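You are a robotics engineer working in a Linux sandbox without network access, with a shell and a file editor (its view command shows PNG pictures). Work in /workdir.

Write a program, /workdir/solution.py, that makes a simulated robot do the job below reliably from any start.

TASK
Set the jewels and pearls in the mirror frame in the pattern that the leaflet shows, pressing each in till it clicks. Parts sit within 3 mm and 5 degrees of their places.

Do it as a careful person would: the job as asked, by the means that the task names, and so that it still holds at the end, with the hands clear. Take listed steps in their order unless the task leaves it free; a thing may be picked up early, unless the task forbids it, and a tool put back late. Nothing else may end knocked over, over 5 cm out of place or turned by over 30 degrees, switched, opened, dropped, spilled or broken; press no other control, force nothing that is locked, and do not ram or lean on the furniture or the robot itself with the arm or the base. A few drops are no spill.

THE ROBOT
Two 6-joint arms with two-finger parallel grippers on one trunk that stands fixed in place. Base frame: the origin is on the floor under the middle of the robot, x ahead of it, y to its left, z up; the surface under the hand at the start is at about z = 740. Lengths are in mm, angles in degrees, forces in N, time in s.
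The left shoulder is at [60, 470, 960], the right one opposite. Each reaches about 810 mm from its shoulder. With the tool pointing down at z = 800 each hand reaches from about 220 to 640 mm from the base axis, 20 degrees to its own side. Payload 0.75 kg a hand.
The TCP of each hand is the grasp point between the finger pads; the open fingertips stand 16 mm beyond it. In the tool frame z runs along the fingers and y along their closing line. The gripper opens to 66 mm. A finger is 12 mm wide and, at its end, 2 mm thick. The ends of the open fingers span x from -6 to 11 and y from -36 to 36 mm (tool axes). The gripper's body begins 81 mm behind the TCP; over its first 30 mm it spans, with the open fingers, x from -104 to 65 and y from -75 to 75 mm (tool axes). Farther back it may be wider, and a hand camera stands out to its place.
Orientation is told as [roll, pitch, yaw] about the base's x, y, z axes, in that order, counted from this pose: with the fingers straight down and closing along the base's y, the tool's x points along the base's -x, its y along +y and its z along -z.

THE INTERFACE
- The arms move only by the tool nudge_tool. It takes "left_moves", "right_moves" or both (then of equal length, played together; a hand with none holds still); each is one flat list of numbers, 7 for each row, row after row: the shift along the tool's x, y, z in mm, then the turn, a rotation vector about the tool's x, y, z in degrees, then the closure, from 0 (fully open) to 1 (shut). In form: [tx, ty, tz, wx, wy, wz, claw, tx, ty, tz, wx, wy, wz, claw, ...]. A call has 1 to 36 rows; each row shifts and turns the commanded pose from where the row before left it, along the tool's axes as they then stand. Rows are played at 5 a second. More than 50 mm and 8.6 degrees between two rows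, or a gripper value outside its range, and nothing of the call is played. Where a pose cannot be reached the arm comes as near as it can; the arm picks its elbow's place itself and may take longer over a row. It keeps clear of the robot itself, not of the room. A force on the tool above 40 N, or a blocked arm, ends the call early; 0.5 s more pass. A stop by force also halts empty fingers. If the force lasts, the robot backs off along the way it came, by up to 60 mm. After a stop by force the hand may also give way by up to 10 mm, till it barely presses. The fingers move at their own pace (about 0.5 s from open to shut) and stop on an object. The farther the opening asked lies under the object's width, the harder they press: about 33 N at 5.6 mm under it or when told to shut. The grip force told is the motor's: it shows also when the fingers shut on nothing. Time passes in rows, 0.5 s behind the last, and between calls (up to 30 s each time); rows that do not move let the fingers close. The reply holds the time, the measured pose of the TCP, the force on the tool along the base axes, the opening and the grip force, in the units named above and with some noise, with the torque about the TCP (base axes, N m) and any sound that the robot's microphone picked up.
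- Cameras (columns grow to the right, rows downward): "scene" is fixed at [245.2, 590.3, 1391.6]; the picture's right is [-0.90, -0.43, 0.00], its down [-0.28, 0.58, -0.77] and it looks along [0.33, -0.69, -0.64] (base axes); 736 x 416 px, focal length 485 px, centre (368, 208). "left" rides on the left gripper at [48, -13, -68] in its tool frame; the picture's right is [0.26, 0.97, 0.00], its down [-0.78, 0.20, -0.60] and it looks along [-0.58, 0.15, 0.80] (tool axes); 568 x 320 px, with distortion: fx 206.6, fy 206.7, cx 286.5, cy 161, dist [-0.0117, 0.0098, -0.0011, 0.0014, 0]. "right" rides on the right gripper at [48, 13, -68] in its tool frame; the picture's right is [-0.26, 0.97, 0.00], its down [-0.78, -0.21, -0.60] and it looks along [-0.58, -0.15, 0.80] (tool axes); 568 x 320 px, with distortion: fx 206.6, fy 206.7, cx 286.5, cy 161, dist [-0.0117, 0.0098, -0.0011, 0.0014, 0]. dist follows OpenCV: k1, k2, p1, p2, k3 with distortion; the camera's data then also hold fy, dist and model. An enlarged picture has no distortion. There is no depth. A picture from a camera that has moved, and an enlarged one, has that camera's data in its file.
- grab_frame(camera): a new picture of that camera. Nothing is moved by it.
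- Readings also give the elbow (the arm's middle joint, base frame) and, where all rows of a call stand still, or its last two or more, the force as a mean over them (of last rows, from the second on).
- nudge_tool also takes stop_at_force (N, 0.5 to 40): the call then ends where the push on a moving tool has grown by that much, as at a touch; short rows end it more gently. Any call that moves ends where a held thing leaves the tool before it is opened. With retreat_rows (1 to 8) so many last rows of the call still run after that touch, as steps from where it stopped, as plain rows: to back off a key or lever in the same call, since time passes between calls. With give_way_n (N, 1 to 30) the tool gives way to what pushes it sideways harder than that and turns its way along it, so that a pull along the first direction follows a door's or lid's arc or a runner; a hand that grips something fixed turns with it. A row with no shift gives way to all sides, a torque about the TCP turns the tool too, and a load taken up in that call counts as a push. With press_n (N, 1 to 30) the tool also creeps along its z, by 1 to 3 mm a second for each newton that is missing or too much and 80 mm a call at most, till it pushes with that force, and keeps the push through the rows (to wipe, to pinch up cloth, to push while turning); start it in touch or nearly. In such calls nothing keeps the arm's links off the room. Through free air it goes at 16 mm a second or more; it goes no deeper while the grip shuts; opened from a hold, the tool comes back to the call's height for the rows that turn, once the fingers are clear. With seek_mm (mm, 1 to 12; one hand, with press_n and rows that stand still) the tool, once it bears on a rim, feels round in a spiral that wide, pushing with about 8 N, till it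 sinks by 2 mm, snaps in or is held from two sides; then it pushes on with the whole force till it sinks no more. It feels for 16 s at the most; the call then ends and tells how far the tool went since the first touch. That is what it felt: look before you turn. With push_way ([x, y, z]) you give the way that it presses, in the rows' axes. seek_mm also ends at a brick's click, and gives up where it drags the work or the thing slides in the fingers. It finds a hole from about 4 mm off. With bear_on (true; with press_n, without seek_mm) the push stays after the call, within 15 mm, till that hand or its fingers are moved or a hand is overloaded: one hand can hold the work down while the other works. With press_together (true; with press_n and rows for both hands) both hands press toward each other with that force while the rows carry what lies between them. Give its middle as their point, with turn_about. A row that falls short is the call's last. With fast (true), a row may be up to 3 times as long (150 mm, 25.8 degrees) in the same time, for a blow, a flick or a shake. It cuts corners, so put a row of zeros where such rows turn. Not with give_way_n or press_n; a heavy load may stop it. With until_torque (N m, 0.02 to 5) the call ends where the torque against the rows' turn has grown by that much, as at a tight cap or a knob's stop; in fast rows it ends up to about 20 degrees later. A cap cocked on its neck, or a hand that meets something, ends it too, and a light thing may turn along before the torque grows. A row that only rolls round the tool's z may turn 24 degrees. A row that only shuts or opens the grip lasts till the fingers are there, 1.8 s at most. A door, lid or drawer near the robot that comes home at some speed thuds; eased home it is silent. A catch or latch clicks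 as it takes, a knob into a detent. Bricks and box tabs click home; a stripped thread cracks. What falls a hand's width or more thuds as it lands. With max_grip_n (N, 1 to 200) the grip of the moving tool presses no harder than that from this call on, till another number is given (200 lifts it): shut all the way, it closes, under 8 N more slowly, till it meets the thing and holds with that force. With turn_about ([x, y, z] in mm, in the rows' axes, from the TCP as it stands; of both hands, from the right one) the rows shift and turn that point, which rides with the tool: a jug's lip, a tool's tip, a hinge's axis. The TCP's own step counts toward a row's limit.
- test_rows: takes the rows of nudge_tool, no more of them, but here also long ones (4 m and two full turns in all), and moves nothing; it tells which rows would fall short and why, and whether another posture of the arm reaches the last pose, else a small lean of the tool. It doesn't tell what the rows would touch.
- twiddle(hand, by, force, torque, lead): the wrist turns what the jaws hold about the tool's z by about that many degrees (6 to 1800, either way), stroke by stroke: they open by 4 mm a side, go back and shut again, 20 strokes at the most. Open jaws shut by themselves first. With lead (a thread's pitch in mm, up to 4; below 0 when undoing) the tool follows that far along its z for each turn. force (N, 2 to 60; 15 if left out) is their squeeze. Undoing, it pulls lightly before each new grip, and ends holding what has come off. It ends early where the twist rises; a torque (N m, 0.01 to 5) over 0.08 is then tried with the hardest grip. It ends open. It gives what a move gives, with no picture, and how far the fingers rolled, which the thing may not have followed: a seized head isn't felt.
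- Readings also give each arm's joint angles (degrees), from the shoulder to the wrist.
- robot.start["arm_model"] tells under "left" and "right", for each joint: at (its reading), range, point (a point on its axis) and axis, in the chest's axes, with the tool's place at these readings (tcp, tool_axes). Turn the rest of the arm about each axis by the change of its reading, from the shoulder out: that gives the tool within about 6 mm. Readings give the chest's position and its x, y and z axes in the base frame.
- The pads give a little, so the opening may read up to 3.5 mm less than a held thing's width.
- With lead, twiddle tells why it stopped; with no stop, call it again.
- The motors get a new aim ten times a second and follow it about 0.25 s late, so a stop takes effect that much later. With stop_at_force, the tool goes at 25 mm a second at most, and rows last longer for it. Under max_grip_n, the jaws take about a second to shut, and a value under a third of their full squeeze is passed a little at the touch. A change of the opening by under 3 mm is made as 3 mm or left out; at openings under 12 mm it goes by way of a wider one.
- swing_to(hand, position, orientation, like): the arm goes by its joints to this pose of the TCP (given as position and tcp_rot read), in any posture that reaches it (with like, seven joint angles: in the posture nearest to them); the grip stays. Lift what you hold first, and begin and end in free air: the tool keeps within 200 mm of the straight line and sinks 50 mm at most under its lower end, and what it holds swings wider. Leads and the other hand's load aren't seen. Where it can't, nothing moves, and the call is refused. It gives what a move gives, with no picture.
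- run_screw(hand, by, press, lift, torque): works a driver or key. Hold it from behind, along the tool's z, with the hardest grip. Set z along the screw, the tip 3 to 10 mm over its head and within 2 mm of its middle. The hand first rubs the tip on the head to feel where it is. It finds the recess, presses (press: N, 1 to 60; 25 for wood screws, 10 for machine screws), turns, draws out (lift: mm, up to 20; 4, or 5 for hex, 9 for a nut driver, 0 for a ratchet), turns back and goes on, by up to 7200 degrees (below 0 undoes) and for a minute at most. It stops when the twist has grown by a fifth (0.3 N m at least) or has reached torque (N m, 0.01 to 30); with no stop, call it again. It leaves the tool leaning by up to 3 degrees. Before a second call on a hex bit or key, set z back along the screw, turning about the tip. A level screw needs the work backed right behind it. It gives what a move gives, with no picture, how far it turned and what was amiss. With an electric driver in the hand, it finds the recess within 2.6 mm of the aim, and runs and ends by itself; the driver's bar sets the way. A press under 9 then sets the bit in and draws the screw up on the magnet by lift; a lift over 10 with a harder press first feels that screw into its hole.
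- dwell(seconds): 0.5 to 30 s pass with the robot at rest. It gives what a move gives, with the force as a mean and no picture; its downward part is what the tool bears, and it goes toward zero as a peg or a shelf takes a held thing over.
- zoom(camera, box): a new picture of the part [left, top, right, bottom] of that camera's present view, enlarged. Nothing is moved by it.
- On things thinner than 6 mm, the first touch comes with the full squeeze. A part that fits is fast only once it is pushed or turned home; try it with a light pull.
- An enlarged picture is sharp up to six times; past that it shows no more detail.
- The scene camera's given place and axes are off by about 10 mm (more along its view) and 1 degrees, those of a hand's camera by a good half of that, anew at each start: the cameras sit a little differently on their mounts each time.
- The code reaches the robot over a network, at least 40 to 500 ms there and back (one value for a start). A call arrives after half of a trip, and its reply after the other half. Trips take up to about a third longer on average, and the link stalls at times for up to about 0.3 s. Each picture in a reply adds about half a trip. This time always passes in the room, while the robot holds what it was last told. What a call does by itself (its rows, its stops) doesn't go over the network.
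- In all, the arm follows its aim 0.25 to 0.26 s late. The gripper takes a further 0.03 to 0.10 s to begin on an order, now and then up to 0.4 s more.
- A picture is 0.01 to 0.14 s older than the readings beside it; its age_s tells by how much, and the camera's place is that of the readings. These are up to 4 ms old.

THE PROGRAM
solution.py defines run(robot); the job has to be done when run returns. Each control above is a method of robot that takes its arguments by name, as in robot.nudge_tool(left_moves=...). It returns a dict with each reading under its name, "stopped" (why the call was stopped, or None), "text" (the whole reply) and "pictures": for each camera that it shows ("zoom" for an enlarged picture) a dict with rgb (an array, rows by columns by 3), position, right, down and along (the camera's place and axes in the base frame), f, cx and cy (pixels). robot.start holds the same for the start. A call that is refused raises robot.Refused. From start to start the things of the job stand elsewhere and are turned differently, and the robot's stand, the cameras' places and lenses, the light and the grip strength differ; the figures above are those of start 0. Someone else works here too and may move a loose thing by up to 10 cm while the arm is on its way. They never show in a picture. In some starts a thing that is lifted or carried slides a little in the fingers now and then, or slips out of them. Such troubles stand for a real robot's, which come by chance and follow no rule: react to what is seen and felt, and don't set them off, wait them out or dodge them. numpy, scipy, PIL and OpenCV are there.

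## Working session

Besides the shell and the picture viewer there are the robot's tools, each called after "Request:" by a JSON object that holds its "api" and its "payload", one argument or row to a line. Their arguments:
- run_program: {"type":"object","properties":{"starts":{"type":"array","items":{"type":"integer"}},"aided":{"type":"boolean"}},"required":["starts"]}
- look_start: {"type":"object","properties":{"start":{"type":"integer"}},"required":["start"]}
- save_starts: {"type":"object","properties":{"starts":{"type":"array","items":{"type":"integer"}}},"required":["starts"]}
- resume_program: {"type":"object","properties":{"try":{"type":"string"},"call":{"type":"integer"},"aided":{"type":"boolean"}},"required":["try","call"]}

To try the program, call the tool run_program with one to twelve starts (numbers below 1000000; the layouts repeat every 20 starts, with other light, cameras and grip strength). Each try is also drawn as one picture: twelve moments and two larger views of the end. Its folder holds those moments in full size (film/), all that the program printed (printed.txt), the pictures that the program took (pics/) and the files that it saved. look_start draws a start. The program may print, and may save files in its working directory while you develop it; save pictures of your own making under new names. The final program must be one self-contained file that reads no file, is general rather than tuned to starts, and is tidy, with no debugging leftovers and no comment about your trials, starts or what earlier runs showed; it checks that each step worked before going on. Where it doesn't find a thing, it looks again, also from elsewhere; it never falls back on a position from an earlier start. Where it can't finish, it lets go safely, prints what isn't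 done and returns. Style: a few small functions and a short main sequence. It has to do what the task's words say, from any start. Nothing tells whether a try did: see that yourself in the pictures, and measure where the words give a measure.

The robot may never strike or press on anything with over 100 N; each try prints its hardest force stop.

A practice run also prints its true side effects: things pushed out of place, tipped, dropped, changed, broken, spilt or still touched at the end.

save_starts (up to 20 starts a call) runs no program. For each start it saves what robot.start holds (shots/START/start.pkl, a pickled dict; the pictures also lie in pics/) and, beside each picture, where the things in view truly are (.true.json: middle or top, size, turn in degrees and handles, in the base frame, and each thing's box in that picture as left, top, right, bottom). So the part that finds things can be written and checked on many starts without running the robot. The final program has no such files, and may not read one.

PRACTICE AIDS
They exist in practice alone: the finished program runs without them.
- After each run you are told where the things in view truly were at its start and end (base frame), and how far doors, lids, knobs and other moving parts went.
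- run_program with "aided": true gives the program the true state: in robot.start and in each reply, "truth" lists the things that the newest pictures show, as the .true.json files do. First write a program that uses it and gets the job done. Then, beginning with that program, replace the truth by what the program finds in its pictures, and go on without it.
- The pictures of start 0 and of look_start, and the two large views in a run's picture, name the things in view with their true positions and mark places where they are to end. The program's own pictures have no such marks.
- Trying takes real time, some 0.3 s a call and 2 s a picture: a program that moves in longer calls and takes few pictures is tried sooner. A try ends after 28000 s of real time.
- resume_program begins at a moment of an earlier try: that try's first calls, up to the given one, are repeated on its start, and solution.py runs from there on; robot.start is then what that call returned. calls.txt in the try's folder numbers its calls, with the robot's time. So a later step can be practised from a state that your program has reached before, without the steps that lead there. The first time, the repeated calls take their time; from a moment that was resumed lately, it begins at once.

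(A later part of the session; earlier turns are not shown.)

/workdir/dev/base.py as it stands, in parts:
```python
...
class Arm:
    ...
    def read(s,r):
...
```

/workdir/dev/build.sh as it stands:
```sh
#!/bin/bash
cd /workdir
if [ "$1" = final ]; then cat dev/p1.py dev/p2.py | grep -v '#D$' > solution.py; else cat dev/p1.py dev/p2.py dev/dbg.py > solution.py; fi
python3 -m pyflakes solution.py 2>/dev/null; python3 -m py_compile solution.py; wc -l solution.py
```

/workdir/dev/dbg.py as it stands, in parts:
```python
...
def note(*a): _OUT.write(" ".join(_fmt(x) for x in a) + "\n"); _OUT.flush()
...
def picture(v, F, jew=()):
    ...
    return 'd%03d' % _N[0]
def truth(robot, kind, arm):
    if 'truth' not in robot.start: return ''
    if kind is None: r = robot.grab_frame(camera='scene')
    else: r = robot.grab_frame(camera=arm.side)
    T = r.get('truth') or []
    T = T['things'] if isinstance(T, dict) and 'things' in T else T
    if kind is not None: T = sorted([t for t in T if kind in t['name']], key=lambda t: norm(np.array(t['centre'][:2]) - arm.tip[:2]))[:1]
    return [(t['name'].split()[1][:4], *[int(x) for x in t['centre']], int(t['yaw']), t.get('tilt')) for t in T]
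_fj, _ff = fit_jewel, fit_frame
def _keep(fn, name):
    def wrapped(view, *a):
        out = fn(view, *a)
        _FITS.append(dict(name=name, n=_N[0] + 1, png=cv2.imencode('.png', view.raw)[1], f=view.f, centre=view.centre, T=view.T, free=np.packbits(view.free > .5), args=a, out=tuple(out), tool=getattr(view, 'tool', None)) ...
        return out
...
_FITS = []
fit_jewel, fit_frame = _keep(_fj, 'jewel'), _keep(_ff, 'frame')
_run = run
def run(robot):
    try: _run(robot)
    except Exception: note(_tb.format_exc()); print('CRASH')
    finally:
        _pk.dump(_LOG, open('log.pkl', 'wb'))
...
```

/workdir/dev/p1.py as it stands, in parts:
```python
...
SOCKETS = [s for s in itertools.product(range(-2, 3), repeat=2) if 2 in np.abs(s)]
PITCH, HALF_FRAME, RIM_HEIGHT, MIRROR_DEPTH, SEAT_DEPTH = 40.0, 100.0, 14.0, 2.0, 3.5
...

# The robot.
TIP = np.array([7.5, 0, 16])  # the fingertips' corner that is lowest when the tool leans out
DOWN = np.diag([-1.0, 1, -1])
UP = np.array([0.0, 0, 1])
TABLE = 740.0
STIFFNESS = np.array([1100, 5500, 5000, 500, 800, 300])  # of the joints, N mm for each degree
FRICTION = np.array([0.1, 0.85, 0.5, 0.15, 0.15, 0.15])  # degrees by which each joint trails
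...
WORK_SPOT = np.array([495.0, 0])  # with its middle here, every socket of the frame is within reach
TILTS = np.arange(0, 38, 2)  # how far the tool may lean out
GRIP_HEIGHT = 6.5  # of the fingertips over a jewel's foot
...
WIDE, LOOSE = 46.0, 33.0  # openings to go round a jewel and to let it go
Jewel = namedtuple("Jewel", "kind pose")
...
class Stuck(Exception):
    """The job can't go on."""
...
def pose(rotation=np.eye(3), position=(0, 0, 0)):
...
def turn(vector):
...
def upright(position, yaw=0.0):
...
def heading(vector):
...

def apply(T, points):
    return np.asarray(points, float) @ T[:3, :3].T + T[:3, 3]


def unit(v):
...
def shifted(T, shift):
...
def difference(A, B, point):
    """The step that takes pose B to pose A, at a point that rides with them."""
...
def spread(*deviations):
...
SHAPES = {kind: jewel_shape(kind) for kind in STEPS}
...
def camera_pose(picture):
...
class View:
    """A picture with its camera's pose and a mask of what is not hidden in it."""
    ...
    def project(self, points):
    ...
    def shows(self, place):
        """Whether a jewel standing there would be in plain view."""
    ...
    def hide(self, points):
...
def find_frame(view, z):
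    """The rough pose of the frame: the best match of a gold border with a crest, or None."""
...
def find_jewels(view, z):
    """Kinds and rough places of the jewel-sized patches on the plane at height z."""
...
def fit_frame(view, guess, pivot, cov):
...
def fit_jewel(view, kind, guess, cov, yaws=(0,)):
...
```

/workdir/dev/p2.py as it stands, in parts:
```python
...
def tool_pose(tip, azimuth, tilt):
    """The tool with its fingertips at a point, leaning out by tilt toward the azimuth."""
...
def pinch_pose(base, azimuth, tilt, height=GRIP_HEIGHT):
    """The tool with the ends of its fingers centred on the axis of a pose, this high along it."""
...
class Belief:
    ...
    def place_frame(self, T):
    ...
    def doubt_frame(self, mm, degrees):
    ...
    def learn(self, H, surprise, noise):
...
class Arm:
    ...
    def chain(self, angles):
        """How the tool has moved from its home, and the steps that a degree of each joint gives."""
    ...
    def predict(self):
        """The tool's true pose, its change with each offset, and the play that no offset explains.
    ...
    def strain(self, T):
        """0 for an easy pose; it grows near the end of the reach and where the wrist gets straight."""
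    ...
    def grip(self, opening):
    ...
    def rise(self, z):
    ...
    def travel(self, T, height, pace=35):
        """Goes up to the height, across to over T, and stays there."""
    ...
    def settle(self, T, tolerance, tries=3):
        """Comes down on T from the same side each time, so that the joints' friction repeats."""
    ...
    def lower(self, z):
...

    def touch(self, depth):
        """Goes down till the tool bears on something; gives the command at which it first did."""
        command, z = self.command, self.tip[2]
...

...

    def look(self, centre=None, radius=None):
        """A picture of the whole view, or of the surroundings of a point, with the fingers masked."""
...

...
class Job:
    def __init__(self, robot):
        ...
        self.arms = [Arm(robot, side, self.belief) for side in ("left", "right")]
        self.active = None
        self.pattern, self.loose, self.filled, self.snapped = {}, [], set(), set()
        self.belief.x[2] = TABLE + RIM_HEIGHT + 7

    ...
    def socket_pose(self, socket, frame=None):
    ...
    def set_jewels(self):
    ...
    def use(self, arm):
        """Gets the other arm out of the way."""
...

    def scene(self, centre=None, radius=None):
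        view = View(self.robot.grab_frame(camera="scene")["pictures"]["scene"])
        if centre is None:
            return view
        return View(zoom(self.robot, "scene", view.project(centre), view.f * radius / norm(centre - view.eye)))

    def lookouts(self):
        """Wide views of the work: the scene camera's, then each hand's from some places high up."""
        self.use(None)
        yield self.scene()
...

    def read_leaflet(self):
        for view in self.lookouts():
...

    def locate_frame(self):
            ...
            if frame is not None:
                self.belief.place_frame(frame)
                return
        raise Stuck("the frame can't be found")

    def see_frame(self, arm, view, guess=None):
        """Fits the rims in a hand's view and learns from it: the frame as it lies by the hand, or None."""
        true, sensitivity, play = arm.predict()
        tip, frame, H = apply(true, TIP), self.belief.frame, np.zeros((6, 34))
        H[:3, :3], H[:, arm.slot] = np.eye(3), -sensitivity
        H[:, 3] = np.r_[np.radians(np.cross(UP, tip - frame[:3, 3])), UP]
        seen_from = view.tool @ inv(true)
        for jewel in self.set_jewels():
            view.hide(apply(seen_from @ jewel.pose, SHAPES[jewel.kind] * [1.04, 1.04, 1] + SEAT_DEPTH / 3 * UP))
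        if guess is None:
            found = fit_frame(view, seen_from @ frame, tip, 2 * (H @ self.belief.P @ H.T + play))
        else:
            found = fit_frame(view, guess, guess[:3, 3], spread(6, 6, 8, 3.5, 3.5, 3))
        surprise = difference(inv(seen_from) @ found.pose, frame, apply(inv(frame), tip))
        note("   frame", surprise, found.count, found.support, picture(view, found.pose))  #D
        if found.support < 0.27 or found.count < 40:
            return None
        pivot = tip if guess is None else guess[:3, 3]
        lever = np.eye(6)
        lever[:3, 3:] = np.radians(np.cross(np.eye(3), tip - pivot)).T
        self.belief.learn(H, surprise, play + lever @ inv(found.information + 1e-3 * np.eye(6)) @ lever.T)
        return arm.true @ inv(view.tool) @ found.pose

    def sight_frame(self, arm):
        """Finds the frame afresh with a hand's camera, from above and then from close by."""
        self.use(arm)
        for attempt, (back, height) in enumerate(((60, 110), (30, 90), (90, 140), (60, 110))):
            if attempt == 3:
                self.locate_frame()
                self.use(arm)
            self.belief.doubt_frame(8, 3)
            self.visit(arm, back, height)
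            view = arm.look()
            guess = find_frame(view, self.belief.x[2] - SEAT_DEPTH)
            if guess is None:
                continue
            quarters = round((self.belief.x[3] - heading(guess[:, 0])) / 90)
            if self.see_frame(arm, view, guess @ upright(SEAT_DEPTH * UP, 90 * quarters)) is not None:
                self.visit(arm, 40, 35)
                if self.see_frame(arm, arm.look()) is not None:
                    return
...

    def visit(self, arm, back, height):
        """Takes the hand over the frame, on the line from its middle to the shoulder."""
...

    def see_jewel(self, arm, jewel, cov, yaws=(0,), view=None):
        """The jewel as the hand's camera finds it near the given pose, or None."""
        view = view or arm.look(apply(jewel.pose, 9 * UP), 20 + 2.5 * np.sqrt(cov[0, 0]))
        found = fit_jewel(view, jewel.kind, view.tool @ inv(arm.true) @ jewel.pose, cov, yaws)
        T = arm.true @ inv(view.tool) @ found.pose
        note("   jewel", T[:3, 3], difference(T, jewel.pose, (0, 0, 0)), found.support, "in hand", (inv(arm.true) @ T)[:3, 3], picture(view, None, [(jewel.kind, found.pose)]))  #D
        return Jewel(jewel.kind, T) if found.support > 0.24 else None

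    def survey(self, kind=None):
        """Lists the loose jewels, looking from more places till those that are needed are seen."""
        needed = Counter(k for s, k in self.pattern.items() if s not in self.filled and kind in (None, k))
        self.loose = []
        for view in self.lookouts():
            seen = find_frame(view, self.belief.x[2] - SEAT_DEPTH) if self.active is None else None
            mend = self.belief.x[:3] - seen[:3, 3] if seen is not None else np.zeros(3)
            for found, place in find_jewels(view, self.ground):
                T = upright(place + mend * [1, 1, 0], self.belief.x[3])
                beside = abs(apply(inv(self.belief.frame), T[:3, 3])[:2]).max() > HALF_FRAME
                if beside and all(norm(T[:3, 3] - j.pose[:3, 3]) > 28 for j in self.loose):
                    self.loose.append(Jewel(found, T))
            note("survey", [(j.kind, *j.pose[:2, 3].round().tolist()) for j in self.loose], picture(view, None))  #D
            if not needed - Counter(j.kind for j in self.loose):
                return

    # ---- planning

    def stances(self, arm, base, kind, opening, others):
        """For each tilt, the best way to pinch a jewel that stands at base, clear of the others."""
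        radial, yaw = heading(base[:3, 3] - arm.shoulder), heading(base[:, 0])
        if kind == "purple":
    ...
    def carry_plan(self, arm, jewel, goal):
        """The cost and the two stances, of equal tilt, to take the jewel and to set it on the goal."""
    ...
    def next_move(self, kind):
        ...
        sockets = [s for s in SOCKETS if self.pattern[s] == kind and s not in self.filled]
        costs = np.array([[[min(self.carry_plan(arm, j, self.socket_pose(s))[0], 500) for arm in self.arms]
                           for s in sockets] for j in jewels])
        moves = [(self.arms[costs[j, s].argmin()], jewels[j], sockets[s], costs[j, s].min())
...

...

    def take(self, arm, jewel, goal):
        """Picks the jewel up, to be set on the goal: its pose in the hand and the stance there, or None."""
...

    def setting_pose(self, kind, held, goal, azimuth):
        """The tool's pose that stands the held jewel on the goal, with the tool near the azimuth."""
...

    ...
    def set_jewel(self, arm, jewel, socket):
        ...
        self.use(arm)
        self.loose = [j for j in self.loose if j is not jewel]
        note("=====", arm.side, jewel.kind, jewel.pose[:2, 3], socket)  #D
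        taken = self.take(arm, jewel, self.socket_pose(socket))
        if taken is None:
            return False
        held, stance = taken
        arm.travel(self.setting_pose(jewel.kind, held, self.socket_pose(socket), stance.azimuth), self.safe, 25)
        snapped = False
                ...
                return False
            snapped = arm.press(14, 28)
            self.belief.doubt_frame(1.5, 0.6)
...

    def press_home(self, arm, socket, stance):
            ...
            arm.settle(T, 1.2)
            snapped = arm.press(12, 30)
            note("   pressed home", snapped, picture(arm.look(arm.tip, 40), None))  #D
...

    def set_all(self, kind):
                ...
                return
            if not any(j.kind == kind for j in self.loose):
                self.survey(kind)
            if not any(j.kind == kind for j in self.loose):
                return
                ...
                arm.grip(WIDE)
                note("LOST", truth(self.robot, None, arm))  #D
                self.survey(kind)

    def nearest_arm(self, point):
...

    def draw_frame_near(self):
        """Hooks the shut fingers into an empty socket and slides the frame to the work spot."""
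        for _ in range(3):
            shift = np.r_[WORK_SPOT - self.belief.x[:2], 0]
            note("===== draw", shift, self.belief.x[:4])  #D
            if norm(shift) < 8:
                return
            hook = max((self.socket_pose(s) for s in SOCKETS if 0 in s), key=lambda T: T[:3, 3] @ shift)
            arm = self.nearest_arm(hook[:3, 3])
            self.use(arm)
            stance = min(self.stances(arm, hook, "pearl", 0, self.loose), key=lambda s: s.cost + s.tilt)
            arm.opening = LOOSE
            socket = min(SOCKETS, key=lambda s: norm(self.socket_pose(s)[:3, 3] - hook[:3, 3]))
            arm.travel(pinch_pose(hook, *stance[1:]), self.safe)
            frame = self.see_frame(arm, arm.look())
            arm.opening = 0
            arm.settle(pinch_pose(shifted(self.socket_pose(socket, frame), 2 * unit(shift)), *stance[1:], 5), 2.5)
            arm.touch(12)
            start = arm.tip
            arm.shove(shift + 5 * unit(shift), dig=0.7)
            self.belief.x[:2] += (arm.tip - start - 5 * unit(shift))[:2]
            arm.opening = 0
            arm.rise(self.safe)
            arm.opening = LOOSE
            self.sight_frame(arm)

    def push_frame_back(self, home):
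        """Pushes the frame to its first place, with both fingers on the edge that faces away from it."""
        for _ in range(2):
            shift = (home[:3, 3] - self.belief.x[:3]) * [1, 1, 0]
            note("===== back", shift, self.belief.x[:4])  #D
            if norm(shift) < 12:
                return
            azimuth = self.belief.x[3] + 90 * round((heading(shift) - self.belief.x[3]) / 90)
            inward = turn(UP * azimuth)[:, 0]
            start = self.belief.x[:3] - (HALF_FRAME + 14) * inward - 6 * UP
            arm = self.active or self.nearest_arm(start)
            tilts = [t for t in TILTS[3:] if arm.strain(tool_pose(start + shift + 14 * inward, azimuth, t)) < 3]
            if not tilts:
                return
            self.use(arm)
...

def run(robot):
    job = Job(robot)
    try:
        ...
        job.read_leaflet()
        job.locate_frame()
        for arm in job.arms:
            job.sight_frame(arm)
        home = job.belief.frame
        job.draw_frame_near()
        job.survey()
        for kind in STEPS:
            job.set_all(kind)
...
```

```bash
cd /workdir && python3 - <<'EOF'
p=open('dev/p2.py').read()
def swap(a,b,new):
    global p
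    i=p.index(a); j=p.index(b,i); p=p[:i]+new+p[j:]
swap('    def touch(self, depth):','    def look(self, centre','''    def touch(self, z):
        """Goes down till the tool bears on something near height z; gives the command at which it first did."""
        command, top = self.command, self.tip[2]
        for down in np.arange(2.5, top - z + 10, 2.5):
            if not self.play([(shifted(command, -down * UP), 2.5)]):
                return self.command
            if down - (top - self.tip[2]) > (3 if self.tip[2] < z + 2.5 else 6):
                break
        return shifted(command, (self.tip[2] - top) * UP)

    def loaded(self, T, force, way=-UP):
        """The command for a tool that came down on T to go on along way and to exert this force.

        Each joint is asked for its share of the force, and for its friction where it turns back.
        """
        home, J = self.chain(self.angles)
        before, after = (np.sign(np.linalg.solve(J, np.r_[v, 0, 0, 0])) for v in (-UP, way))
        extra = np.degrees(force @ J[:3]) / STIFFNESS + FRICTION * (after - before)
        return self.chain(self.angles + extra)[0] @ inv(home) @ T

    def press(self, z, force):
        """Touches and pushes harder and harder till a snap is heard, then eases off; True on a snap."""
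        snaps, base = self.snaps, self.touch(z)
        top, load, push = self.tip[2], self.load, 4
        while self.snaps == snaps and self.load - load < force - 4 and push < 1.4 * force:
            push += 7 if push < 15 else 4
            if not self.play([(self.loaded(shifted(base, min(0, self.tip[2] - top) * UP), -push * UP), 6)], rest=2):
                return self.snaps > snaps
        self.play([(shifted(base, (self.tip[2] - top + 1) * UP), 12)])
        return self.snaps > snaps

    def shove(self, base, shift, down):
        """Moves the fingertips sideways with just the force it takes, bearing down with the given one."""
        start, moved, force = self.tip, np.zeros(3), down
        for _ in range(30):
            rest = shift - moved
            if rest @ unit(shift) < 2.5 or force > 20:
                break
            way = unit(rest)
            goal = shifted(base, moved + min(norm(rest), 7) * way)
            if not self.play([(self.loaded(goal, force * way - down * UP, way), 8)]):
                return (self.tip - start) * [1, 1, 0]
            before, moved = moved, (self.tip - start) * [1, 1, 0]
            force += 1.5 * (norm(moved - before) < 3)
        self.play([(shifted(base, moved), 10)])
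        return moved

''')
swap('    def lookouts(self):','    def read_leaflet','''    def lookouts(self, spots=(None,)):
        """Wide views of the work: the scene camera's of these spots, then each hand's from high up."""
        self.use(None)
        for spot in spots:
            yield self.scene(spot, 210)
        for (x, y, azimuth, tilt), arm in itertools.product(((540, 230, -15, 0), (500, 90, -25, 10)), self.arms):
            self.use(arm)
            arm.opening = 66.0
            arm.travel(tool_pose((x, arm.sign * y, TABLE + 170), arm.sign * azimuth, tilt), self.safe)
            yield arm.look()

''')
swap('    def scene(self, centre','    def lookouts','''    def scene(self, centre=None, radius=None):
        """The scene camera's picture, or an enlarged part of it round a point."""
        T = shifted(camera_pose(self.robot.start["pictures"]["scene"]), self.scene_error)
        if centre is None:
            return View(self.robot.grab_frame(camera="scene")["pictures"]["scene"], T)
        whole = View(self.robot.start["pictures"]["scene"], T)
        return View(zoom(self.robot, "scene", whole.project(centre), whole.f * radius / norm(centre - whole.eye)), T)

''')
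p=p.replace('''        self.active = None
''','''        self.active, self.scene_error, self.misses = None, np.zeros(3), []
''',1)
swap('    def see_frame(self','    def visit(self','''    def see_frame(self, arm, view, guess=None):
        """Fits the rims in a hand's view and learns from it: the frame as it lies by the hand, or None."""
        true, sensitivity, play = arm.predict()
        tip, frame, H = apply(true, TIP), self.belief.frame, np.zeros((6, 34))
        H[:3, :3], H[:, arm.slot] = np.eye(3), -sensitivity
        H[:, 3] = np.r_[np.radians(np.cross(UP, tip - frame[:3, 3])), UP]
        for jewel in self.set_jewels():
            view.hide(apply(jewel.pose, SHAPES[jewel.kind] * [1.04, 1.04, 1] + SEAT_DEPTH / 3 * UP))
        cov = H @ self.belief.P @ H.T + play
        if guess is None:
            found = fit_frame(view, frame, tip, 2 * cov + spread(1.5, 1.5, 1, 0.4, 0.4, 0.4))
        else:
            found = fit_frame(view, guess, tip, spread(6, 6, 6, 3, 3, 3))
        surprise = difference(found.pose, frame, apply(inv(frame), tip))
        note("   frame", surprise, found.support, picture(view, found.pose))  #D
        if found.support < 0.39:
            return None
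        noise = inv(found.information + 1e-3 * np.eye(6))
        if surprise @ inv(cov + noise) @ surprise > 25:
            self.belief.doubt_frame(norm(surprise[:2]) / 2, abs(surprise[5]) / 2)
        self.belief.learn(H, surprise, play + noise)
        return arm.true @ inv(true) @ found.pose

    def sight_frame(self, arm):
        """Finds the frame afresh with a hand's camera, from above and then from close by."""
        self.use(arm)
        for attempt, (back, height) in enumerate(((50, 110), (10, 90), (80, 140), (30, 120), (0, 130))):
            if attempt == 3:
                self.locate_frame()
                self.use(arm)
            self.visit(arm, back, height)
            view = arm.look()
            if self.see_frame(arm, view) is None:
                self.belief.doubt_frame(5, 2)
                guess = find_frame(view, self.belief.x[2] - SEAT_DEPTH)
                if guess is None:
                    continue
                quarters = round((self.belief.x[3] - heading(guess[:, 0])) / 90)
                if self.see_frame(arm, view, guess @ upright(SEAT_DEPTH * UP, 90 * quarters)) is None:
                    continue
            self.visit(arm, 40 - 10 * attempt, 35)
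            if self.see_frame(arm, arm.look()) is not None:
                return
        raise Stuck("the hand's camera doesn't make out the frame")

''')
swap('    def see_jewel(self','    # ---- planning','''    def see_jewel(self, arm, jewel, cov, yaws=(0,), view=None):
        """The jewel as the hand's camera finds it near the given pose, or None."""
        view = view or arm.look(apply(jewel.pose, 9 * UP), 22 + 2.5 * np.sqrt(cov[0, 0]))
        found = fit_jewel(view, jewel.kind, jewel.pose, cov, yaws)
        note("   jewel", found.pose[:3, 3], found.step, found.support, "in hand", (inv(arm.true) @ found.pose)[:3, 3], picture(view, None, [(jewel.kind, found.pose)]), truth(self.robot, jewel.kind, arm, False))  #D
        return Jewel(jewel.kind, found.pose) if found.support > 0.24 else None

    def spot(self, view):
        """Brings the list of loose jewels up to date with what a view shows."""
        found = [Jewel(kind, upright(place, self.belief.x[3])) for kind, place in find_jewels(view, self.ground)
                 if view.shows(place) and abs(apply(inv(self.belief.frame), place)[:2]).max() > HALF_FRAME]
        self.loose = found + [j for j in self.loose
                              if not view.shows(j.pose[:3, 3]) and all(gap(j.pose, f.pose) > 30 for f in found)]
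        note("   spot", len(self.loose), [(j.kind[:2], *j.pose[:2, 3].round().astype(int).tolist()) for j in found], picture(view, None))  #D

    def survey(self, kind=None):
        """Lists the loose jewels, looking from more places till those that are needed are seen."""
        needed = Counter(k for s, k in self.pattern.items() if s not in self.filled and kind in (None, k))
        self.loose, spots = [], [np.array([530, y, self.ground]) for y in (0, 250, -250)]
        for count, view in enumerate(self.lookouts(spots), 1):
            self.spot(view)
            if count >= len(spots) and not needed - Counter(j.kind for j in self.loose if not self.doubted(j)):
                return

    def doubted(self, jewel):
        """How often a jewel has been tried for in vain at this place."""
        return sum(j.kind == jewel.kind and gap(j.pose, jewel.pose) < 20 for j in self.misses)

''')
p=p.replace('''        costs = np.array([[[min(self.carry_plan(arm, j, self.socket_pose(s))[0], 500) for arm in self.arms]
                           for s in sockets] for j in jewels])''','''        costs = np.array([[[min(self.carry_plan(arm, j, self.socket_pose(s))[0], 500) + 100 * self.doubted(j)
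                            for arm in self.arms] for s in sockets] for j in jewels])''')
swap('    def take(self','    def setting_pose','''    def approach(self, arm, jewel, goal):
        """Takes the open hand near the jewel and finds it there: the jewel as it stands now, or None."""
        T = pinch_pose(jewel.pose, *self.carry_plan(arm, jewel, goal)[1][1:])
        arm.opening = WIDE
        arm.travel(shifted(T, (self.safe + 6 - apply(T, TIP)[2]) / T[2, 2] * T[:3, 2]), self.safe)
        self.spot(arm.look())
        near = [j for j in self.loose if j.kind == jewel.kind and gap(j.pose, jewel.pose) < 35]
        jewel = min(near, key=lambda j: gap(j.pose, jewel.pose), default=jewel)
        self.loose = [j for j in self.loose if j is not jewel]
        return self.see_jewel(arm, jewel, spread(4, 4, 2, 0.7, 0.7, 8), YAWS[jewel.kind])

    def take(self, arm, jewel, goal):
        """Picks the jewel up, to be set on the goal: its pose in the hand and the stance there, or None."""
        jewel = self.approach(arm, jewel, goal)
        if jewel is None:
            return None
        cost, stance, setting = self.carry_plan(arm, jewel, goal)
        note("take", jewel.kind, cost, stance, setting)  #D
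        if cost == np.inf:
            return None
        arm.settle(pinch_pose(jewel.pose, *stance[1:], GRIP_HEIGHT + 14), 4, tries=1)
        for attempt in range(5):
            jewel = self.see_jewel(arm, jewel, spread(2, 2, 1.5, 0.7, 0.7, 2))
            if jewel is None:
                return None
            T = pinch_pose(jewel.pose, *stance[1:])
            miss = difference(T, arm.true, TIP)
            note("   miss", miss)  #D
            if norm(miss[:2]) < 1.6 + 0.3 * attempt and abs(miss[2]) < 0.9 + 0.2 * attempt:
                break
            arm.settle(shifted(T, 3.5 * UP), 1.2)
            arm.lower(apply(T, TIP)[2])
        arm.grip(0)
        if not arm.holding:
            return None
        jewel = self.see_jewel(arm, jewel, spread(1.5, 1.5, 1, 0.7, 0.7, 6)) or jewel
        return inv(arm.true) @ jewel.pose, setting

''')
p=p.replace('''        self.loose = [j for j in self.loose if j is not jewel]
        note("====="''','''        note("====="''')
p=p.replace('''        if taken is None:
            return False
''','''        if taken is None:
            self.misses.append(jewel)
            return False
''')
p=p.replace("snapped = arm.press(14, 28)","snapped = arm.press(self.belief.x[2] - 2 + apply(inv(held), TIP)[2], 28)")
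p=p.replace("snapped = arm.press(12, 30)","snapped = arm.press(apply(T, TIP)[2] - 5, 30)")
p=p.replace('''                note("LOST", truth(self.robot, None, arm))  #D
                self.survey(kind)
''','''                note("LOST", truth(self.robot, None, arm))  #D
''')
p=p.replace('''            if not any(j.kind == kind for j in self.loose):
                self.survey(kind)
''','''            if not any(j.kind == kind and not self.doubted(j) for j in self.loose):
                self.survey(kind)
''')
swap('    def draw_frame_near','def run(robot)','''    def draw_frame_near(self):
        """Hooks the shut fingers into an empty socket and slides the frame to the work spot."""
        for attempt in range(5):
            shift = np.r_[WORK_SPOT - self.belief.x[:2], 0]
            note("===== draw", shift, self.belief.x[:4])  #D
            if shift[0] > -6 and abs(shift[1]) < 25:
                return
            socket = max((s for s in SOCKETS if 0 in s), key=lambda s: self.socket_pose(s)[:3, 3] @ shift)
            arm = self.nearest_arm(self.socket_pose(socket)[:3, 3])
            self.use(arm)
            stance = min(self.stances(arm, self.socket_pose(socket), "pearl", 0, self.loose),
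                         key=lambda s: s.cost + s.tilt)
            arm.opening = LOOSE
            arm.travel(pinch_pose(self.socket_pose(socket), *stance[1:]), self.safe)
            hook = self.socket_pose(socket, self.see_frame(arm, arm.look()))
            arm.opening = 0
            arm.settle(pinch_pose(hook, *stance[1:], 5), 3)
            base = arm.touch(hook[2, 3] - SEAT_DEPTH)
            moved = arm.shove(base, shift + 7 * unit(shift), 3 + attempt)
            self.belief.x[:2] += (moved - 7 * unit(shift))[:2]
            self.belief.doubt_frame(6, 3)
            arm.rise(self.safe)
            arm.opening = LOOSE
            self.sight_frame(arm)

    def push_frame_back(self, home):
        """Pushes the frame to its first place, with both fingers on the edge that faces away from it."""
        for _ in range(3):
            shift = (home[:3, 3] - self.belief.x[:3]) * [1, 1, 0]
            note("===== back", shift, self.belief.x[:4])  #D
            if norm(shift) < 15:
                return
            azimuth = self.belief.x[3] + 90 * round((heading(shift) - self.belief.x[3]) / 90)
            inward = turn(UP * azimuth)[:, 0]
            start = self.belief.x[:3] - (HALF_FRAME + 12) * inward - 7 * UP
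            arm = self.active or self.nearest_arm(start)
            tilts = [t for t in TILTS[4:] if arm.strain(tool_pose(start + shift + 12 * inward, azimuth, t)) < 3]
            if not tilts:
                return
            self.use(arm)
            arm.opening = 66.0
            arm.travel(tool_pose(start, azimuth, tilts[0]), self.safe)
            arm.settle(tool_pose(start + 5 * UP, azimuth, tilts[0]), 4)
            arm.lower(start[2])
            self.belief.x[:2] += (arm.shove(arm.command, shift + 2 * inward, 0) - 2 * inward)[:2]
            self.belief.doubt_frame(6, 3)
            arm.play([(shifted(arm.command, -10 * inward), 10)])
            self.sight_frame(arm)


''')
p=p.replace('''        job.locate_frame()
        for arm in job.arms:
            job.sight_frame(arm)
        home = job.belief.frame
''','''        job.locate_frame()
        rough = job.belief.frame
        for arm in job.arms:
            job.sight_frame(arm)
        home = job.belief.frame
        job.scene_error = (home - rough)[:3, 3] * [1, 1, 0]
''')
p=p.replace('''                self.belief.place_frame(frame)
''','''                self.belief.place_frame(frame)
                self.belief.doubt_frame(8, 3)
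''')
open('dev/p2.py','w').write(p)

p=open('dev/p1.py').read()
p=p.replace('''def apply(T, points):''','''def gap(A, B):
    return norm(A[:2, 3] - B[:2, 3])


def apply(T, points):''')
p=p.replace('''
# The robot.''','''YAWS = {"purple": (0, 22, -22, 45), "pearl": (0,), "pink": (0, 15), "blue": (0, 15)}  # worth trying in a fit

# The robot.''')
open('dev/p1.py','w').write(p)

p=open('dev/dbg.py').read()
i=p.index('def truth('); j=p.index('_fj, _ff')
p=p[:i]+'''def truth(robot, kind, arm, fresh=True):
    if 'truth' not in robot.start: return ''
    if not fresh: r = _LAST[0]
    elif kind is None: r = robot.grab_frame(camera='scene')
    else: r = robot.grab_frame(camera=arm.side)
    T = r.get('truth') or []
    T = T['things'] if isinstance(T, dict) and 'things' in T else T
    if kind is not None: T = sorted([t for t in T if kind in t['name']], key=lambda t: norm(np.array(t['centre'][:2]) - arm.tip[:2]))[:1]
    return ' '.join('%s(%d,%d,%d y%d t%s)' % (t['name'].split()[1][:4], *t['centre'], t['yaw'], t.get('tilt')) for t in T)
class _Robot:
    def __init__(s, r): s._r = r
    def __getattr__(s, k): return getattr(s._r, k)
    def zoom(s, **a): _LAST[0] = s._r.zoom(**a); return _LAST[0]
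'''+p[j:]
p=p.replace("tool=getattr(view, 'tool', None)))","tool=getattr(view, 'tool', None), truth=_LAST[0].get('truth') if _LAST[0] else None))")
p=p.replace("fit_jewel, fit_frame = _keep(_fj, 'jewel'), _keep(_ff, 'frame')","fit_jewel, fit_frame, find_jewels = _keep(_fj, 'jewel'), _keep(_ff, 'frame'), _keep(find_jewels, 'spot')")
p=p.replace("try: _run(robot)","try: _run(_Robot(robot))")
open('dev/dbg.py','w').write(p)
EOF
grep -n "view.tool" dev/p2.py; dev/build.sh; du -sh runs/010_start0 ; df -h /workdir | tail -1
```

```text
232:        view.tool = true
516:            view.hide(apply(view.tool @ held, SHAPES[kind] * 1.05))
520:                view.hide(apply(view.tool @ held, SHAPES[kind] * 1.05))
1195 solution.py
118M	runs/010_start0
/dev/vda        252G  2.1G   80G   3% /
```

```bash
cd /workdir && sed -i 's/view.tool @ held/arm.true @ held/; s/        view.tool = true$/        view.tool = true  #D/' dev/p2.py && dev/build.sh
```

```text
1195 solution.py
```

Request:
{"api": "run_program", "payload": {
  "starts": [1,2,4,5,6,7,9,10],
  "aided": true
}}

```text
start 1: the program ran to its end; ended at 1189 s after 835 calls; force stops 3, the hardest at 40 N; side effects: none; picture: runs/011_start1/film.png
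truly, at the start (base frame, mm): square purple jewel middle [485.0, 215.0, 758.0], turned -90.0 degrees; dome pearl middle [615.0, -235.0, 759.0], turned -90.0 degrees; round pink jewel middle [485.0, 275.0, 758.0], turned -90.0 degrees; dome pearl middle [615.0, 275.0, 759.0], turned -90.0 degrees; square purple jewel middle [550.0, 155.0, 758.0], turned -90.0 degrees; round blue jewel middle [550.0, -175.0, 758.0], turned -90.0 degrees; round blue jewel middle [485.0, 155.0, 758.0], turned -90.0 degrees; dome pearl middle [550.0, 275.0, 759.0], turned -90.0 degrees; dome pearl middle [550.0, 215.0, 759.0], turned -90.0 degrees; round pink jewel middle [550.0, -295.0, 758.0], turned -90.0 degrees; round pink jewel middle [485.0, -295.0, 758.0], turned -90.0 degrees; square purple jewel middle [615.0, -295.0, 758.0], turned -90.0 degrees; round blue jewel middle [550.0, -235.0, 758.0], turned -90.0 degrees; dome pearl middle [615.0, 155.0, 759.0], turned -90.0 degrees; round blue jewel middle [485.0, -235.0, 758.0], turned -90.0 degrees; square purple jewel middle [615.0, 215.0, 758.0], turned -90.0 degrees
truly, at the end (base frame, mm): square purple jewel middle [427.0, 81.0, 769.0], turned -93.0 degrees; dome pearl middle [578.0, -51.0, 770.0], turned -73.0 degrees; round pink jewel middle [467.0, 78.0, 769.0], turned -109.0 degrees; dome pearl middle [496.0, -85.0, 770.0], turned -155.0 degrees; square purple jewel middle [587.0, 69.0, 769.0], turned -94.0 degrees; round blue jewel middle [424.0, 41.0, 769.0], turned -65.0 degrees; round blue jewel middle [547.0, 72.0, 769.0], turned -89.0 degrees; dome pearl middle [507.0, 75.0, 770.0], turned -112.0 degrees; dome pearl middle [422.0, 0.0, 771.0], turned -157.0 degrees; round pink jewel middle [581.0, -11.0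, 769.0], turned -29.0 degrees; round pink jewel middle [456.0, -82.0, 769.0], turned -63.0 degrees; square purple jewel middle [575.0, -90.0, 769.0], turned -94.0 degrees; round blue jewel middle [418.0, -39.0, 770.0], turned 68.0 degrees; dome pearl middle [584.0, 29.0, 770.0], turned -115.0 degrees; round blue jewel middle [535.0, -88.0, 769.0], turned -79.0 degrees; square purple jewel middle [416.0, -79.0, 769.0], turned 177.0 degrees

start 2: the program ran to its end; ended at 795 s after 695 calls; force stops 0; side effects: none; picture: runs/011_start2/film.png
truly, at the start (base frame, mm): square purple jewel middle [485.0, 215.0, 758.0], turned -90.0 degrees; dome pearl middle [615.0, -235.0, 759.0], turned -90.0 degrees; round pink jewel middle [485.0, 275.0, 758.0], turned -90.0 degrees; dome pearl middle [615.0, 275.0, 759.0], turned -90.0 degrees; square purple jewel middle [550.0, 155.0, 758.0], turned -90.0 degrees; round blue jewel middle [550.0, -175.0, 758.0], turned -90.0 degrees; round blue jewel middle [485.0, 155.0, 758.0], turned -90.0 degrees; dome pearl middle [550.0, 275.0, 759.0], turned -90.0 degrees; dome pearl middle [550.0, 215.0, 759.0], turned -90.0 degrees; round pink jewel middle [550.0, -295.0, 758.0], turned -90.0 degrees; round pink jewel middle [485.0, -295.0, 758.0], turned -90.0 degrees; square purple jewel middle [615.0, -295.0, 758.0], turned -90.0 degrees; round blue jewel middle [550.0, -235.0, 758.0], turned -90.0 degrees; dome pearl middle [615.0, 155.0, 759.0], turned -90.0 degrees; round blue jewel middle [485.0, -235.0, 758.0], turned -90.0 degrees; square purple jewel middle [615.0, 215.0, 758.0], turned -90.0 degrees
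truly, at the end (base frame, mm): square purple jewel middle [467.0, 72.0, 769.0], turned -177.0 degrees; dome pearl middle [554.0, -84.0, 770.0], turned -69.0 degrees; round pink jewel middle [507.0, 74.0, 769.0], turned -115.0 degrees; dome pearl middle [470.0, -8.0, 770.0], turned -125.0 degrees; square purple jewel middle [474.0, -88.0, 769.0], turned -178.0 degrees; round blue jewel middle [469.0, 32.0, 769.0], turned -61.0 degrees; round blue jewel middle [587.0, 78.0, 769.0], turned -90.0 degrees; dome pearl middle [550.0, 275.0, 759.0], turned -90.0 degrees; dome pearl middle [547.0, 76.0, 770.0], turned -119.0 degrees; round pink jewel middle [630.0, -1.0, 769.0], turned -23.0 degrees; round pink jewel middle [514.0, -86.0, 769.0], turned -66.0 degrees; square purple jewel middle [634.0, -81.0, 769.0], turned -88.0 degrees; round blue jewel middle [473.0, -48.0, 770.0], turned 76.0 degrees; dome pearl middle [628.0, 39.0, 770.0], turned -99.0 degrees; round blue jewel middle [594.0, -82.0, 769.0], turned -78.0 degrees; square purple jewel middle [627.0, 79.0, 769.0], turned -87.0 degrees

start 4: the program ran to its end; ended at 887 s after 785 calls; force stops 1, the hardest at 40 N; side effects: none; picture: runs/011_start4/film.png
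truly, at the start (base frame, mm): square purple jewel middle [485.0, 215.0, 758.0], turned -90.0 degrees; dome pearl middle [615.0, -235.0, 759.0], turned -90.0 degrees; round pink jewel middle [485.0, 275.0, 758.0], turned -90.0 degrees; dome pearl middle [615.0, 275.0, 759.0], turned -90.0 degrees; square purple jewel middle [550.0, 155.0, 758.0], turned -90.0 degrees; round blue jewel middle [550.0, -175.0, 758.0], turned -90.0 degrees; round blue jewel middle [485.0, 155.0, 758.0], turned -90.0 degrees; dome pearl middle [550.0, 275.0, 759.0], turned -90.0 degrees; dome pearl middle [550.0, 215.0, 759.0], turned -90.0 degrees; round pink jewel middle [550.0, -295.0, 758.0], turned -90.0 degrees; round pink jewel middle [485.0, -295.0, 758.0], turned -90.0 degrees; square purple jewel middle [615.0, -295.0, 758.0], turned -90.0 degrees; round blue jewel middle [550.0, -235.0, 758.0], turned -90.0 degrees; dome pearl middle [615.0, 155.0, 759.0], turned -90.0 degrees; round blue jewel middle [485.0, -235.0, 758.0], turned -90.0 degrees; square purple jewel middle [615.0, 215.0, 758.0], turned -90.0 degrees
truly, at the end (base frame, mm): square purple jewel middle [419.0, 75.0, 769.0], turned 179.0 degrees; dome pearl middle [576.0, -48.0, 770.0], turned -73.0 degrees; round pink jewel middle [459.0, 74.0, 769.0], turned -111.0 degrees; dome pearl middle [495.0, -87.0, 770.0], turned -96.0 degrees; square purple jewel middle [579.0, 72.0, 769.0], turned -91.0 degrees; round blue jewel middle [418.0, 35.0, 769.0], turned -66.0 degrees; round blue jewel middle [539.0, 72.0, 769.0], turned -89.0 degrees; dome pearl middle [417.0, -5.0, 771.0], turned -147.0 degrees; dome pearl middle [499.0, 73.0, 770.0], turned -105.0 degrees; round pink jewel middle [577.0, -8.0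, 769.0], turned -28.0 degrees; round pink jewel middle [455.0, -86.0, 769.0], turned -66.0 degrees; square purple jewel middle [575.0, -88.0, 769.0], turned -91.0 degrees; round blue jewel middle [416.0, -45.0, 769.0], turned -64.0 degrees; dome pearl middle [578.0, 32.0, 770.0], turned -100.0 degrees; round blue jewel middle [535.0, -88.0, 769.0], turned -80.0 degrees; square purple jewel middle [415.0, -85.0, 769.0], turned 178.0 degrees
Stopped: the left arm can't get to [265. 330. 825.]
CRASH

start 5: the program ran to its end; ended at 1065 s after 784 calls; force stops 0; side effects: none; picture: runs/011_start5/film.png
truly, at the start (base frame, mm): square purple jewel middle [485.0, 215.0, 758.0], turned -90.0 degrees; dome pearl middle [615.0, -235.0, 759.0], turned -90.0 degrees; round pink jewel middle [485.0, 275.0, 758.0], turned -90.0 degrees; dome pearl middle [615.0, 275.0, 759.0], turned -90.0 degrees; square purple jewel middle [550.0, 155.0, 758.0], turned -90.0 degrees; round blue jewel middle [550.0, -175.0, 758.0], turned -90.0 degrees; round blue jewel middle [485.0, 155.0, 758.0], turned -90.0 degrees; dome pearl middle [550.0, 275.0, 759.0], turned -90.0 degrees; dome pearl middle [550.0, 215.0, 759.0], turned -90.0 degrees; round pink jewel middle [550.0, -295.0, 758.0], turned -90.0 degrees; round pink jewel middle [485.0, -295.0, 758.0], turned -90.0 degrees; square purple jewel middle [615.0, -295.0, 758.0], turned -90.0 degrees; round blue jewel middle [550.0, -235.0, 758.0], turned -90.0 degrees; dome pearl middle [615.0, 155.0, 759.0], turned -90.0 degrees; round blue jewel middle [485.0, -235.0, 758.0], turned -90.0 degrees; square purple jewel middle [615.0, 215.0, 758.0], turned -90.0 degrees
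truly, at the end (base frame, mm): square purple jewel middle [420.0, 80.0, 769.0], turned 176.0 degrees; dome pearl middle [571.0, -52.0, 770.0], turned -70.0 degrees; round pink jewel middle [460.0, 77.0, 769.0], turned -110.0 degrees; dome pearl middle [489.0, -86.0, 770.0], turned -157.0 degrees; square purple jewel middle [409.0, -80.0, 769.0], turned 177.0 degrees; round blue jewel middle [417.0, 40.0, 769.0], turned -83.0 degrees; round blue jewel middle [540.0, 71.0, 769.0], turned -91.0 degrees; dome pearl middle [500.0, 74.0, 770.0], turned -117.0 degrees; dome pearl middle [415.0, 0.0, 769.0], turned -112.0 degrees; round pink jewel middle [574.0, -12.0, 769.0], turned -26.0 degrees; round pink jewel middle [449.0, -83.0, 769.0], turned -66.0 degrees; square purple jewel middle [568.0, -91.0, 769.0], turned -95.0 degrees; round blue jewel middle [412.0, -40.0, 769.0], turned -65.0 degrees; dome pearl middle [577.0, 28.0, 770.0], turned -116.0 degrees; round blue jewel middle [529.0, -89.0, 769.0], turned -80.0 degrees; square purple jewel middle [580.0, 68.0, 769.0], turned -94.0 degrees

start 6: the program ran to its end; ended at 947 s after 786 calls; force stops 0; side effects: none; picture: runs/011_start6/film.png
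truly, at the start (base frame, mm): square purple jewel middle [485.0, 215.0, 758.0], turned -90.0 degrees; dome pearl middle [615.0, -235.0, 759.0], turned -90.0 degrees; round pink jewel middle [485.0, 275.0, 758.0], turned -90.0 degrees; dome pearl middle [615.0, 275.0, 759.0], turned -90.0 degrees; square purple jewel middle [550.0, 155.0, 758.0], turned -90.0 degrees; round blue jewel middle [550.0, -175.0, 758.0], turned -90.0 degrees; round blue jewel middle [485.0, 155.0, 758.0], turned -90.0 degrees; dome pearl middle [550.0, 275.0, 759.0], turned -90.0 degrees; dome pearl middle [550.0, 215.0, 759.0], turned -90.0 degrees; round pink jewel middle [550.0, -295.0, 758.0], turned -90.0 degrees; square purple jewel middle [615.0, -295.0, 758.0], turned -90.0 degrees; round blue jewel middle [550.0, -235.0, 758.0], turned -90.0 degrees; dome pearl middle [615.0, 155.0, 759.0], turned -90.0 degrees; round blue jewel middle [485.0, -235.0, 758.0], turned -90.0 degrees; square purple jewel middle [615.0, 215.0, 758.0], turned -90.0 degrees; mirror frame middle [571.0, -10.0, 756.0], turned -90.0 degrees
truly, at the end (base frame, mm): square purple jewel middle [419.0, 74.0, 769.0], turned 179.0 degrees; dome pearl middle [577.0, -49.0, 770.0], turned -71.0 degrees; round pink jewel middle [459.0, 74.0, 769.0], turned -109.0 degrees; dome pearl middle [496.0, -87.0, 770.0], turned -154.0 degrees; square purple jewel middle [579.0, 71.0, 769.0], turned -90.0 degrees; round blue jewel middle [418.0, 34.0, 769.0], turned -64.0 degrees; round blue jewel middle [539.0, 72.0, 769.0], turned -91.0 degrees; dome pearl middle [418.0, -6.0, 769.0], turned -137.0 degrees; dome pearl middle [499.0, 73.0, 770.0], turned -104.0 degrees; round pink jewel middle [577.0, -9.0, 769.0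], turned -23.0 degrees; round pink jewel middle [456.0, -86.0, 769.0], turned -65.0 degrees; square purple jewel middle [576.0, -89.0, 769.0], turned -91.0 degrees; round blue jewel middle [417.0, -45.0, 768.0], turned -47.0 degrees; dome pearl middle [578.0, 31.0, 770.0], turned -115.0 degrees; round blue jewel middle [536.0, -88.0, 769.0], turned -77.0 degrees; square purple jewel middle [416.0, -86.0, 769.0], turned 179.0 degrees

start 7: the program ran to its end; ended at 1307 s after 1028 calls; force stops 5, the hardest at 41 N; side effects: none; picture: runs/011_start7/film.png
truly, at the start (base frame, mm): square purple jewel middle [485.0, 215.0, 758.0], turned -90.0 degrees; dome pearl middle [615.0, -235.0, 759.0], turned -90.0 degrees; round pink jewel middle [485.0, 275.0, 758.0], turned -90.0 degrees; dome pearl middle [615.0, 275.0, 759.0], turned -90.0 degrees; square purple jewel middle [550.0, 155.0, 758.0], turned -90.0 degrees; round blue jewel middle [550.0, -175.0, 758.0], turned -90.0 degrees; round blue jewel middle [485.0, 155.0, 758.0], turned -90.0 degrees; dome pearl middle [550.0, 275.0, 759.0], turned -90.0 degrees; dome pearl middle [550.0, 215.0, 759.0], turned -90.0 degrees; round pink jewel middle [550.0, -295.0, 758.0], turned -90.0 degrees; round pink jewel middle [485.0, -295.0, 758.0], turned -90.0 degrees; square purple jewel middle [615.0, -295.0, 758.0], turned -90.0 degrees; round blue jewel middle [550.0, -235.0, 758.0], turned -90.0 degrees; round blue jewel middle [485.0, -235.0, 758.0], turned -90.0 degrees; square purple jewel middle [615.0, 215.0, 758.0], turned -90.0 degrees; mirror frame middle [571.0, -10.0, 756.0], turned -90.0 degrees
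truly, at the end (base frame, mm): square purple jewel middle [439.0, 65.0, 769.0], turned -178.0 degrees; dome pearl middle [602.0, -51.0, 770.0], turned -72.0 degrees; round pink jewel middle [479.0, 66.0, 769.0], turned -111.0 degrees; dome pearl middle [441.0, -15.0, 770.0], turned -139.0 degrees; square purple jewel middle [443.0, -95.0, 769.0], turned -179.0 degrees; round blue jewel middle [464.0, -29.0, 770.0], turned -114.0 degrees; round blue jewel middle [559.0, 68.0, 769.0], turned -91.0 degrees; dome pearl middle [519.0, 67.0, 770.0], turned -110.0 degrees; dome pearl middle [600.0, 29.0, 770.0], turned -84.0 degrees; round pink jewel middle [601.0, -11.0, 769.0], turned -121.0 degrees; round pink jewel middle [483.0, -94.0, 769.0], turned -64.0 degrees; square purple jewel middle [603.0, -91.0, 769.0], turned -90.0 degrees; round blue jewel middle [442.0, -55.0, 769.0], turned -64.0 degrees; dome pearl middle [523.0, -93.0, 770.0], turned -155.0 degrees; round blue jewel middle [563.0, -92.0, 769.0], turned -78.0 degrees; square purple jewel middle [599.0, 69.0, 769.0], turned -89.0 degrees

start 9: the program ran to its end; ended at 837 s after 759 calls; force stops 0; side effects: none; picture: runs/011_start9/film.png
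truly, at the start (base frame, mm): square purple jewel middle [485.0, 215.0, 758.0], turned -90.0 degrees; dome pearl middle [615.0, -235.0, 759.0], turned -90.0 degrees; round pink jewel middle [485.0, 275.0, 758.0], turned -90.0 degrees; dome pearl middle [615.0, 275.0, 759.0], turned -90.0 degrees; square purple jewel middle [550.0, 155.0, 758.0], turned -90.0 degrees; round blue jewel middle [550.0, -175.0, 758.0], turned -90.0 degrees; round blue jewel middle [485.0, 155.0, 758.0], turned -90.0 degrees; dome pearl middle [550.0, 275.0, 759.0], turned -90.0 degrees; dome pearl middle [550.0, 215.0, 759.0], turned -90.0 degrees; round pink jewel middle [550.0, -295.0, 758.0], turned -90.0 degrees; round pink jewel middle [485.0, -295.0, 758.0], turned -90.0 degrees; square purple jewel middle [615.0, -295.0, 758.0], turned -90.0 degrees; round blue jewel middle [550.0, -235.0, 758.0], turned -90.0 degrees; dome pearl middle [615.0, 155.0, 759.0], turned -90.0 degrees; round blue jewel middle [485.0, -235.0, 758.0], turned -90.0 degrees; square purple jewel middle [615.0, 215.0, 758.0], turned -90.0 degrees
truly, at the end (base frame, mm): square purple jewel middle [415.0, 83.0, 769.0], turned -93.0 degrees; dome pearl middle [568.0, -46.0, 770.0], turned -73.0 degrees; round pink jewel middle [455.0, 81.0, 769.0], turned -111.0 degrees; dome pearl middle [486.0, -81.0, 770.0], turned -97.0 degrees; square purple jewel middle [575.0, 74.0, 769.0], turned -93.0 degrees; round blue jewel middle [526.0, -84.0, 769.0], turned -81.0 degrees; round blue jewel middle [535.0, 76.0, 769.0], turned -93.0 degrees; dome pearl middle [495.0, 79.0, 770.0], turned -117.0 degrees; dome pearl middle [410.0, 3.0, 770.0], turned -117.0 degrees; round pink jewel middle [446.0, -79.0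, 769.0], turned -64.0 degrees; round pink jewel middle [570.0, -6.0, 769.0], turned -30.0 degrees; square purple jewel middle [565.0, -86.0, 769.0], turned -94.0 degrees; round blue jewel middle [408.0, -37.0, 769.0], turned -64.0 degrees; dome pearl middle [572.0, 34.0, 770.0], turned -116.0 degrees; round blue jewel middle [413.0, 43.0, 770.0], turned 8.0 degrees; square purple jewel middle [406.0, -77.0, 769.0], turned 178.0 degrees

start 10: the program ran to its end; ended at 943 s after 763 calls; force stops 1, the hardest at 40 N; side effects: none; picture: runs/011_start10/film.png
truly, at the start (base frame, mm): square purple jewel middle [485.0, 215.0, 758.0], turned -90.0 degrees; dome pearl middle [615.0, -235.0, 759.0], turned -90.0 degrees; round pink jewel middle [485.0, 275.0, 758.0], turned -90.0 degrees; dome pearl middle [615.0, 275.0, 759.0], turned -90.0 degrees; square purple jewel middle [550.0, 155.0, 758.0], turned -90.0 degrees; round blue jewel middle [550.0, -175.0, 758.0], turned -90.0 degrees; round blue jewel middle [485.0, 155.0, 758.0], turned -90.0 degrees; dome pearl middle [550.0, 275.0, 759.0], turned -90.0 degrees; dome pearl middle [550.0, 215.0, 759.0], turned -90.0 degrees; round pink jewel middle [550.0, -295.0, 758.0], turned -90.0 degrees; round pink jewel middle [485.0, -295.0, 758.0], turned -90.0 degrees; square purple jewel middle [615.0, -295.0, 758.0], turned -90.0 degrees; round blue jewel middle [550.0, -235.0, 758.0], turned -90.0 degrees; dome pearl middle [615.0, 155.0, 759.0], turned -90.0 degrees; round blue jewel middle [485.0, -235.0, 758.0], turned -90.0 degrees; square purple jewel middle [615.0, 215.0, 758.0], turned -90.0 degrees
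truly, at the end (base frame, mm): square purple jewel middle [420.0, 70.0, 769.0], turned -177.0 degrees; dome pearl middle [585.0, -42.0, 770.0], turned -69.0 degrees; round pink jewel middle [460.0, 72.0, 769.0], turned -111.0 degrees; dome pearl middle [507.0, -86.0, 770.0], turned -96.0 degrees; square purple jewel middle [427.0, -90.0, 769.0], turned -177.0 degrees; round blue jewel middle [547.0, -84.0, 769.0], turned -82.0 degrees; round blue jewel middle [540.0, 76.0, 769.0], turned -91.0 degrees; dome pearl middle [500.0, 74.0, 770.0], turned -111.0 degrees; dome pearl middle [423.0, -10.0, 770.0], turned -116.0 degrees; round pink jewel middle [583.0, -2.0, 770.0], turned -16.0 degrees; round pink jewel middle [467.0, -88.0, 769.0], turned -67.0 degrees; square purple jewel middle [587.0, -82.0, 769.0], turned -89.0 degrees; round blue jewel middle [425.0, -49.0, 770.0], turned 133.0 degrees; dome pearl middle [581.0, 38.0, 770.0], turned -99.0 degrees; round blue jewel middle [422.0, 30.0, 769.0], turned -64.0 degrees; square purple jewel middle [580.0, 78.0, 769.0], turned -87.0 degrees
```

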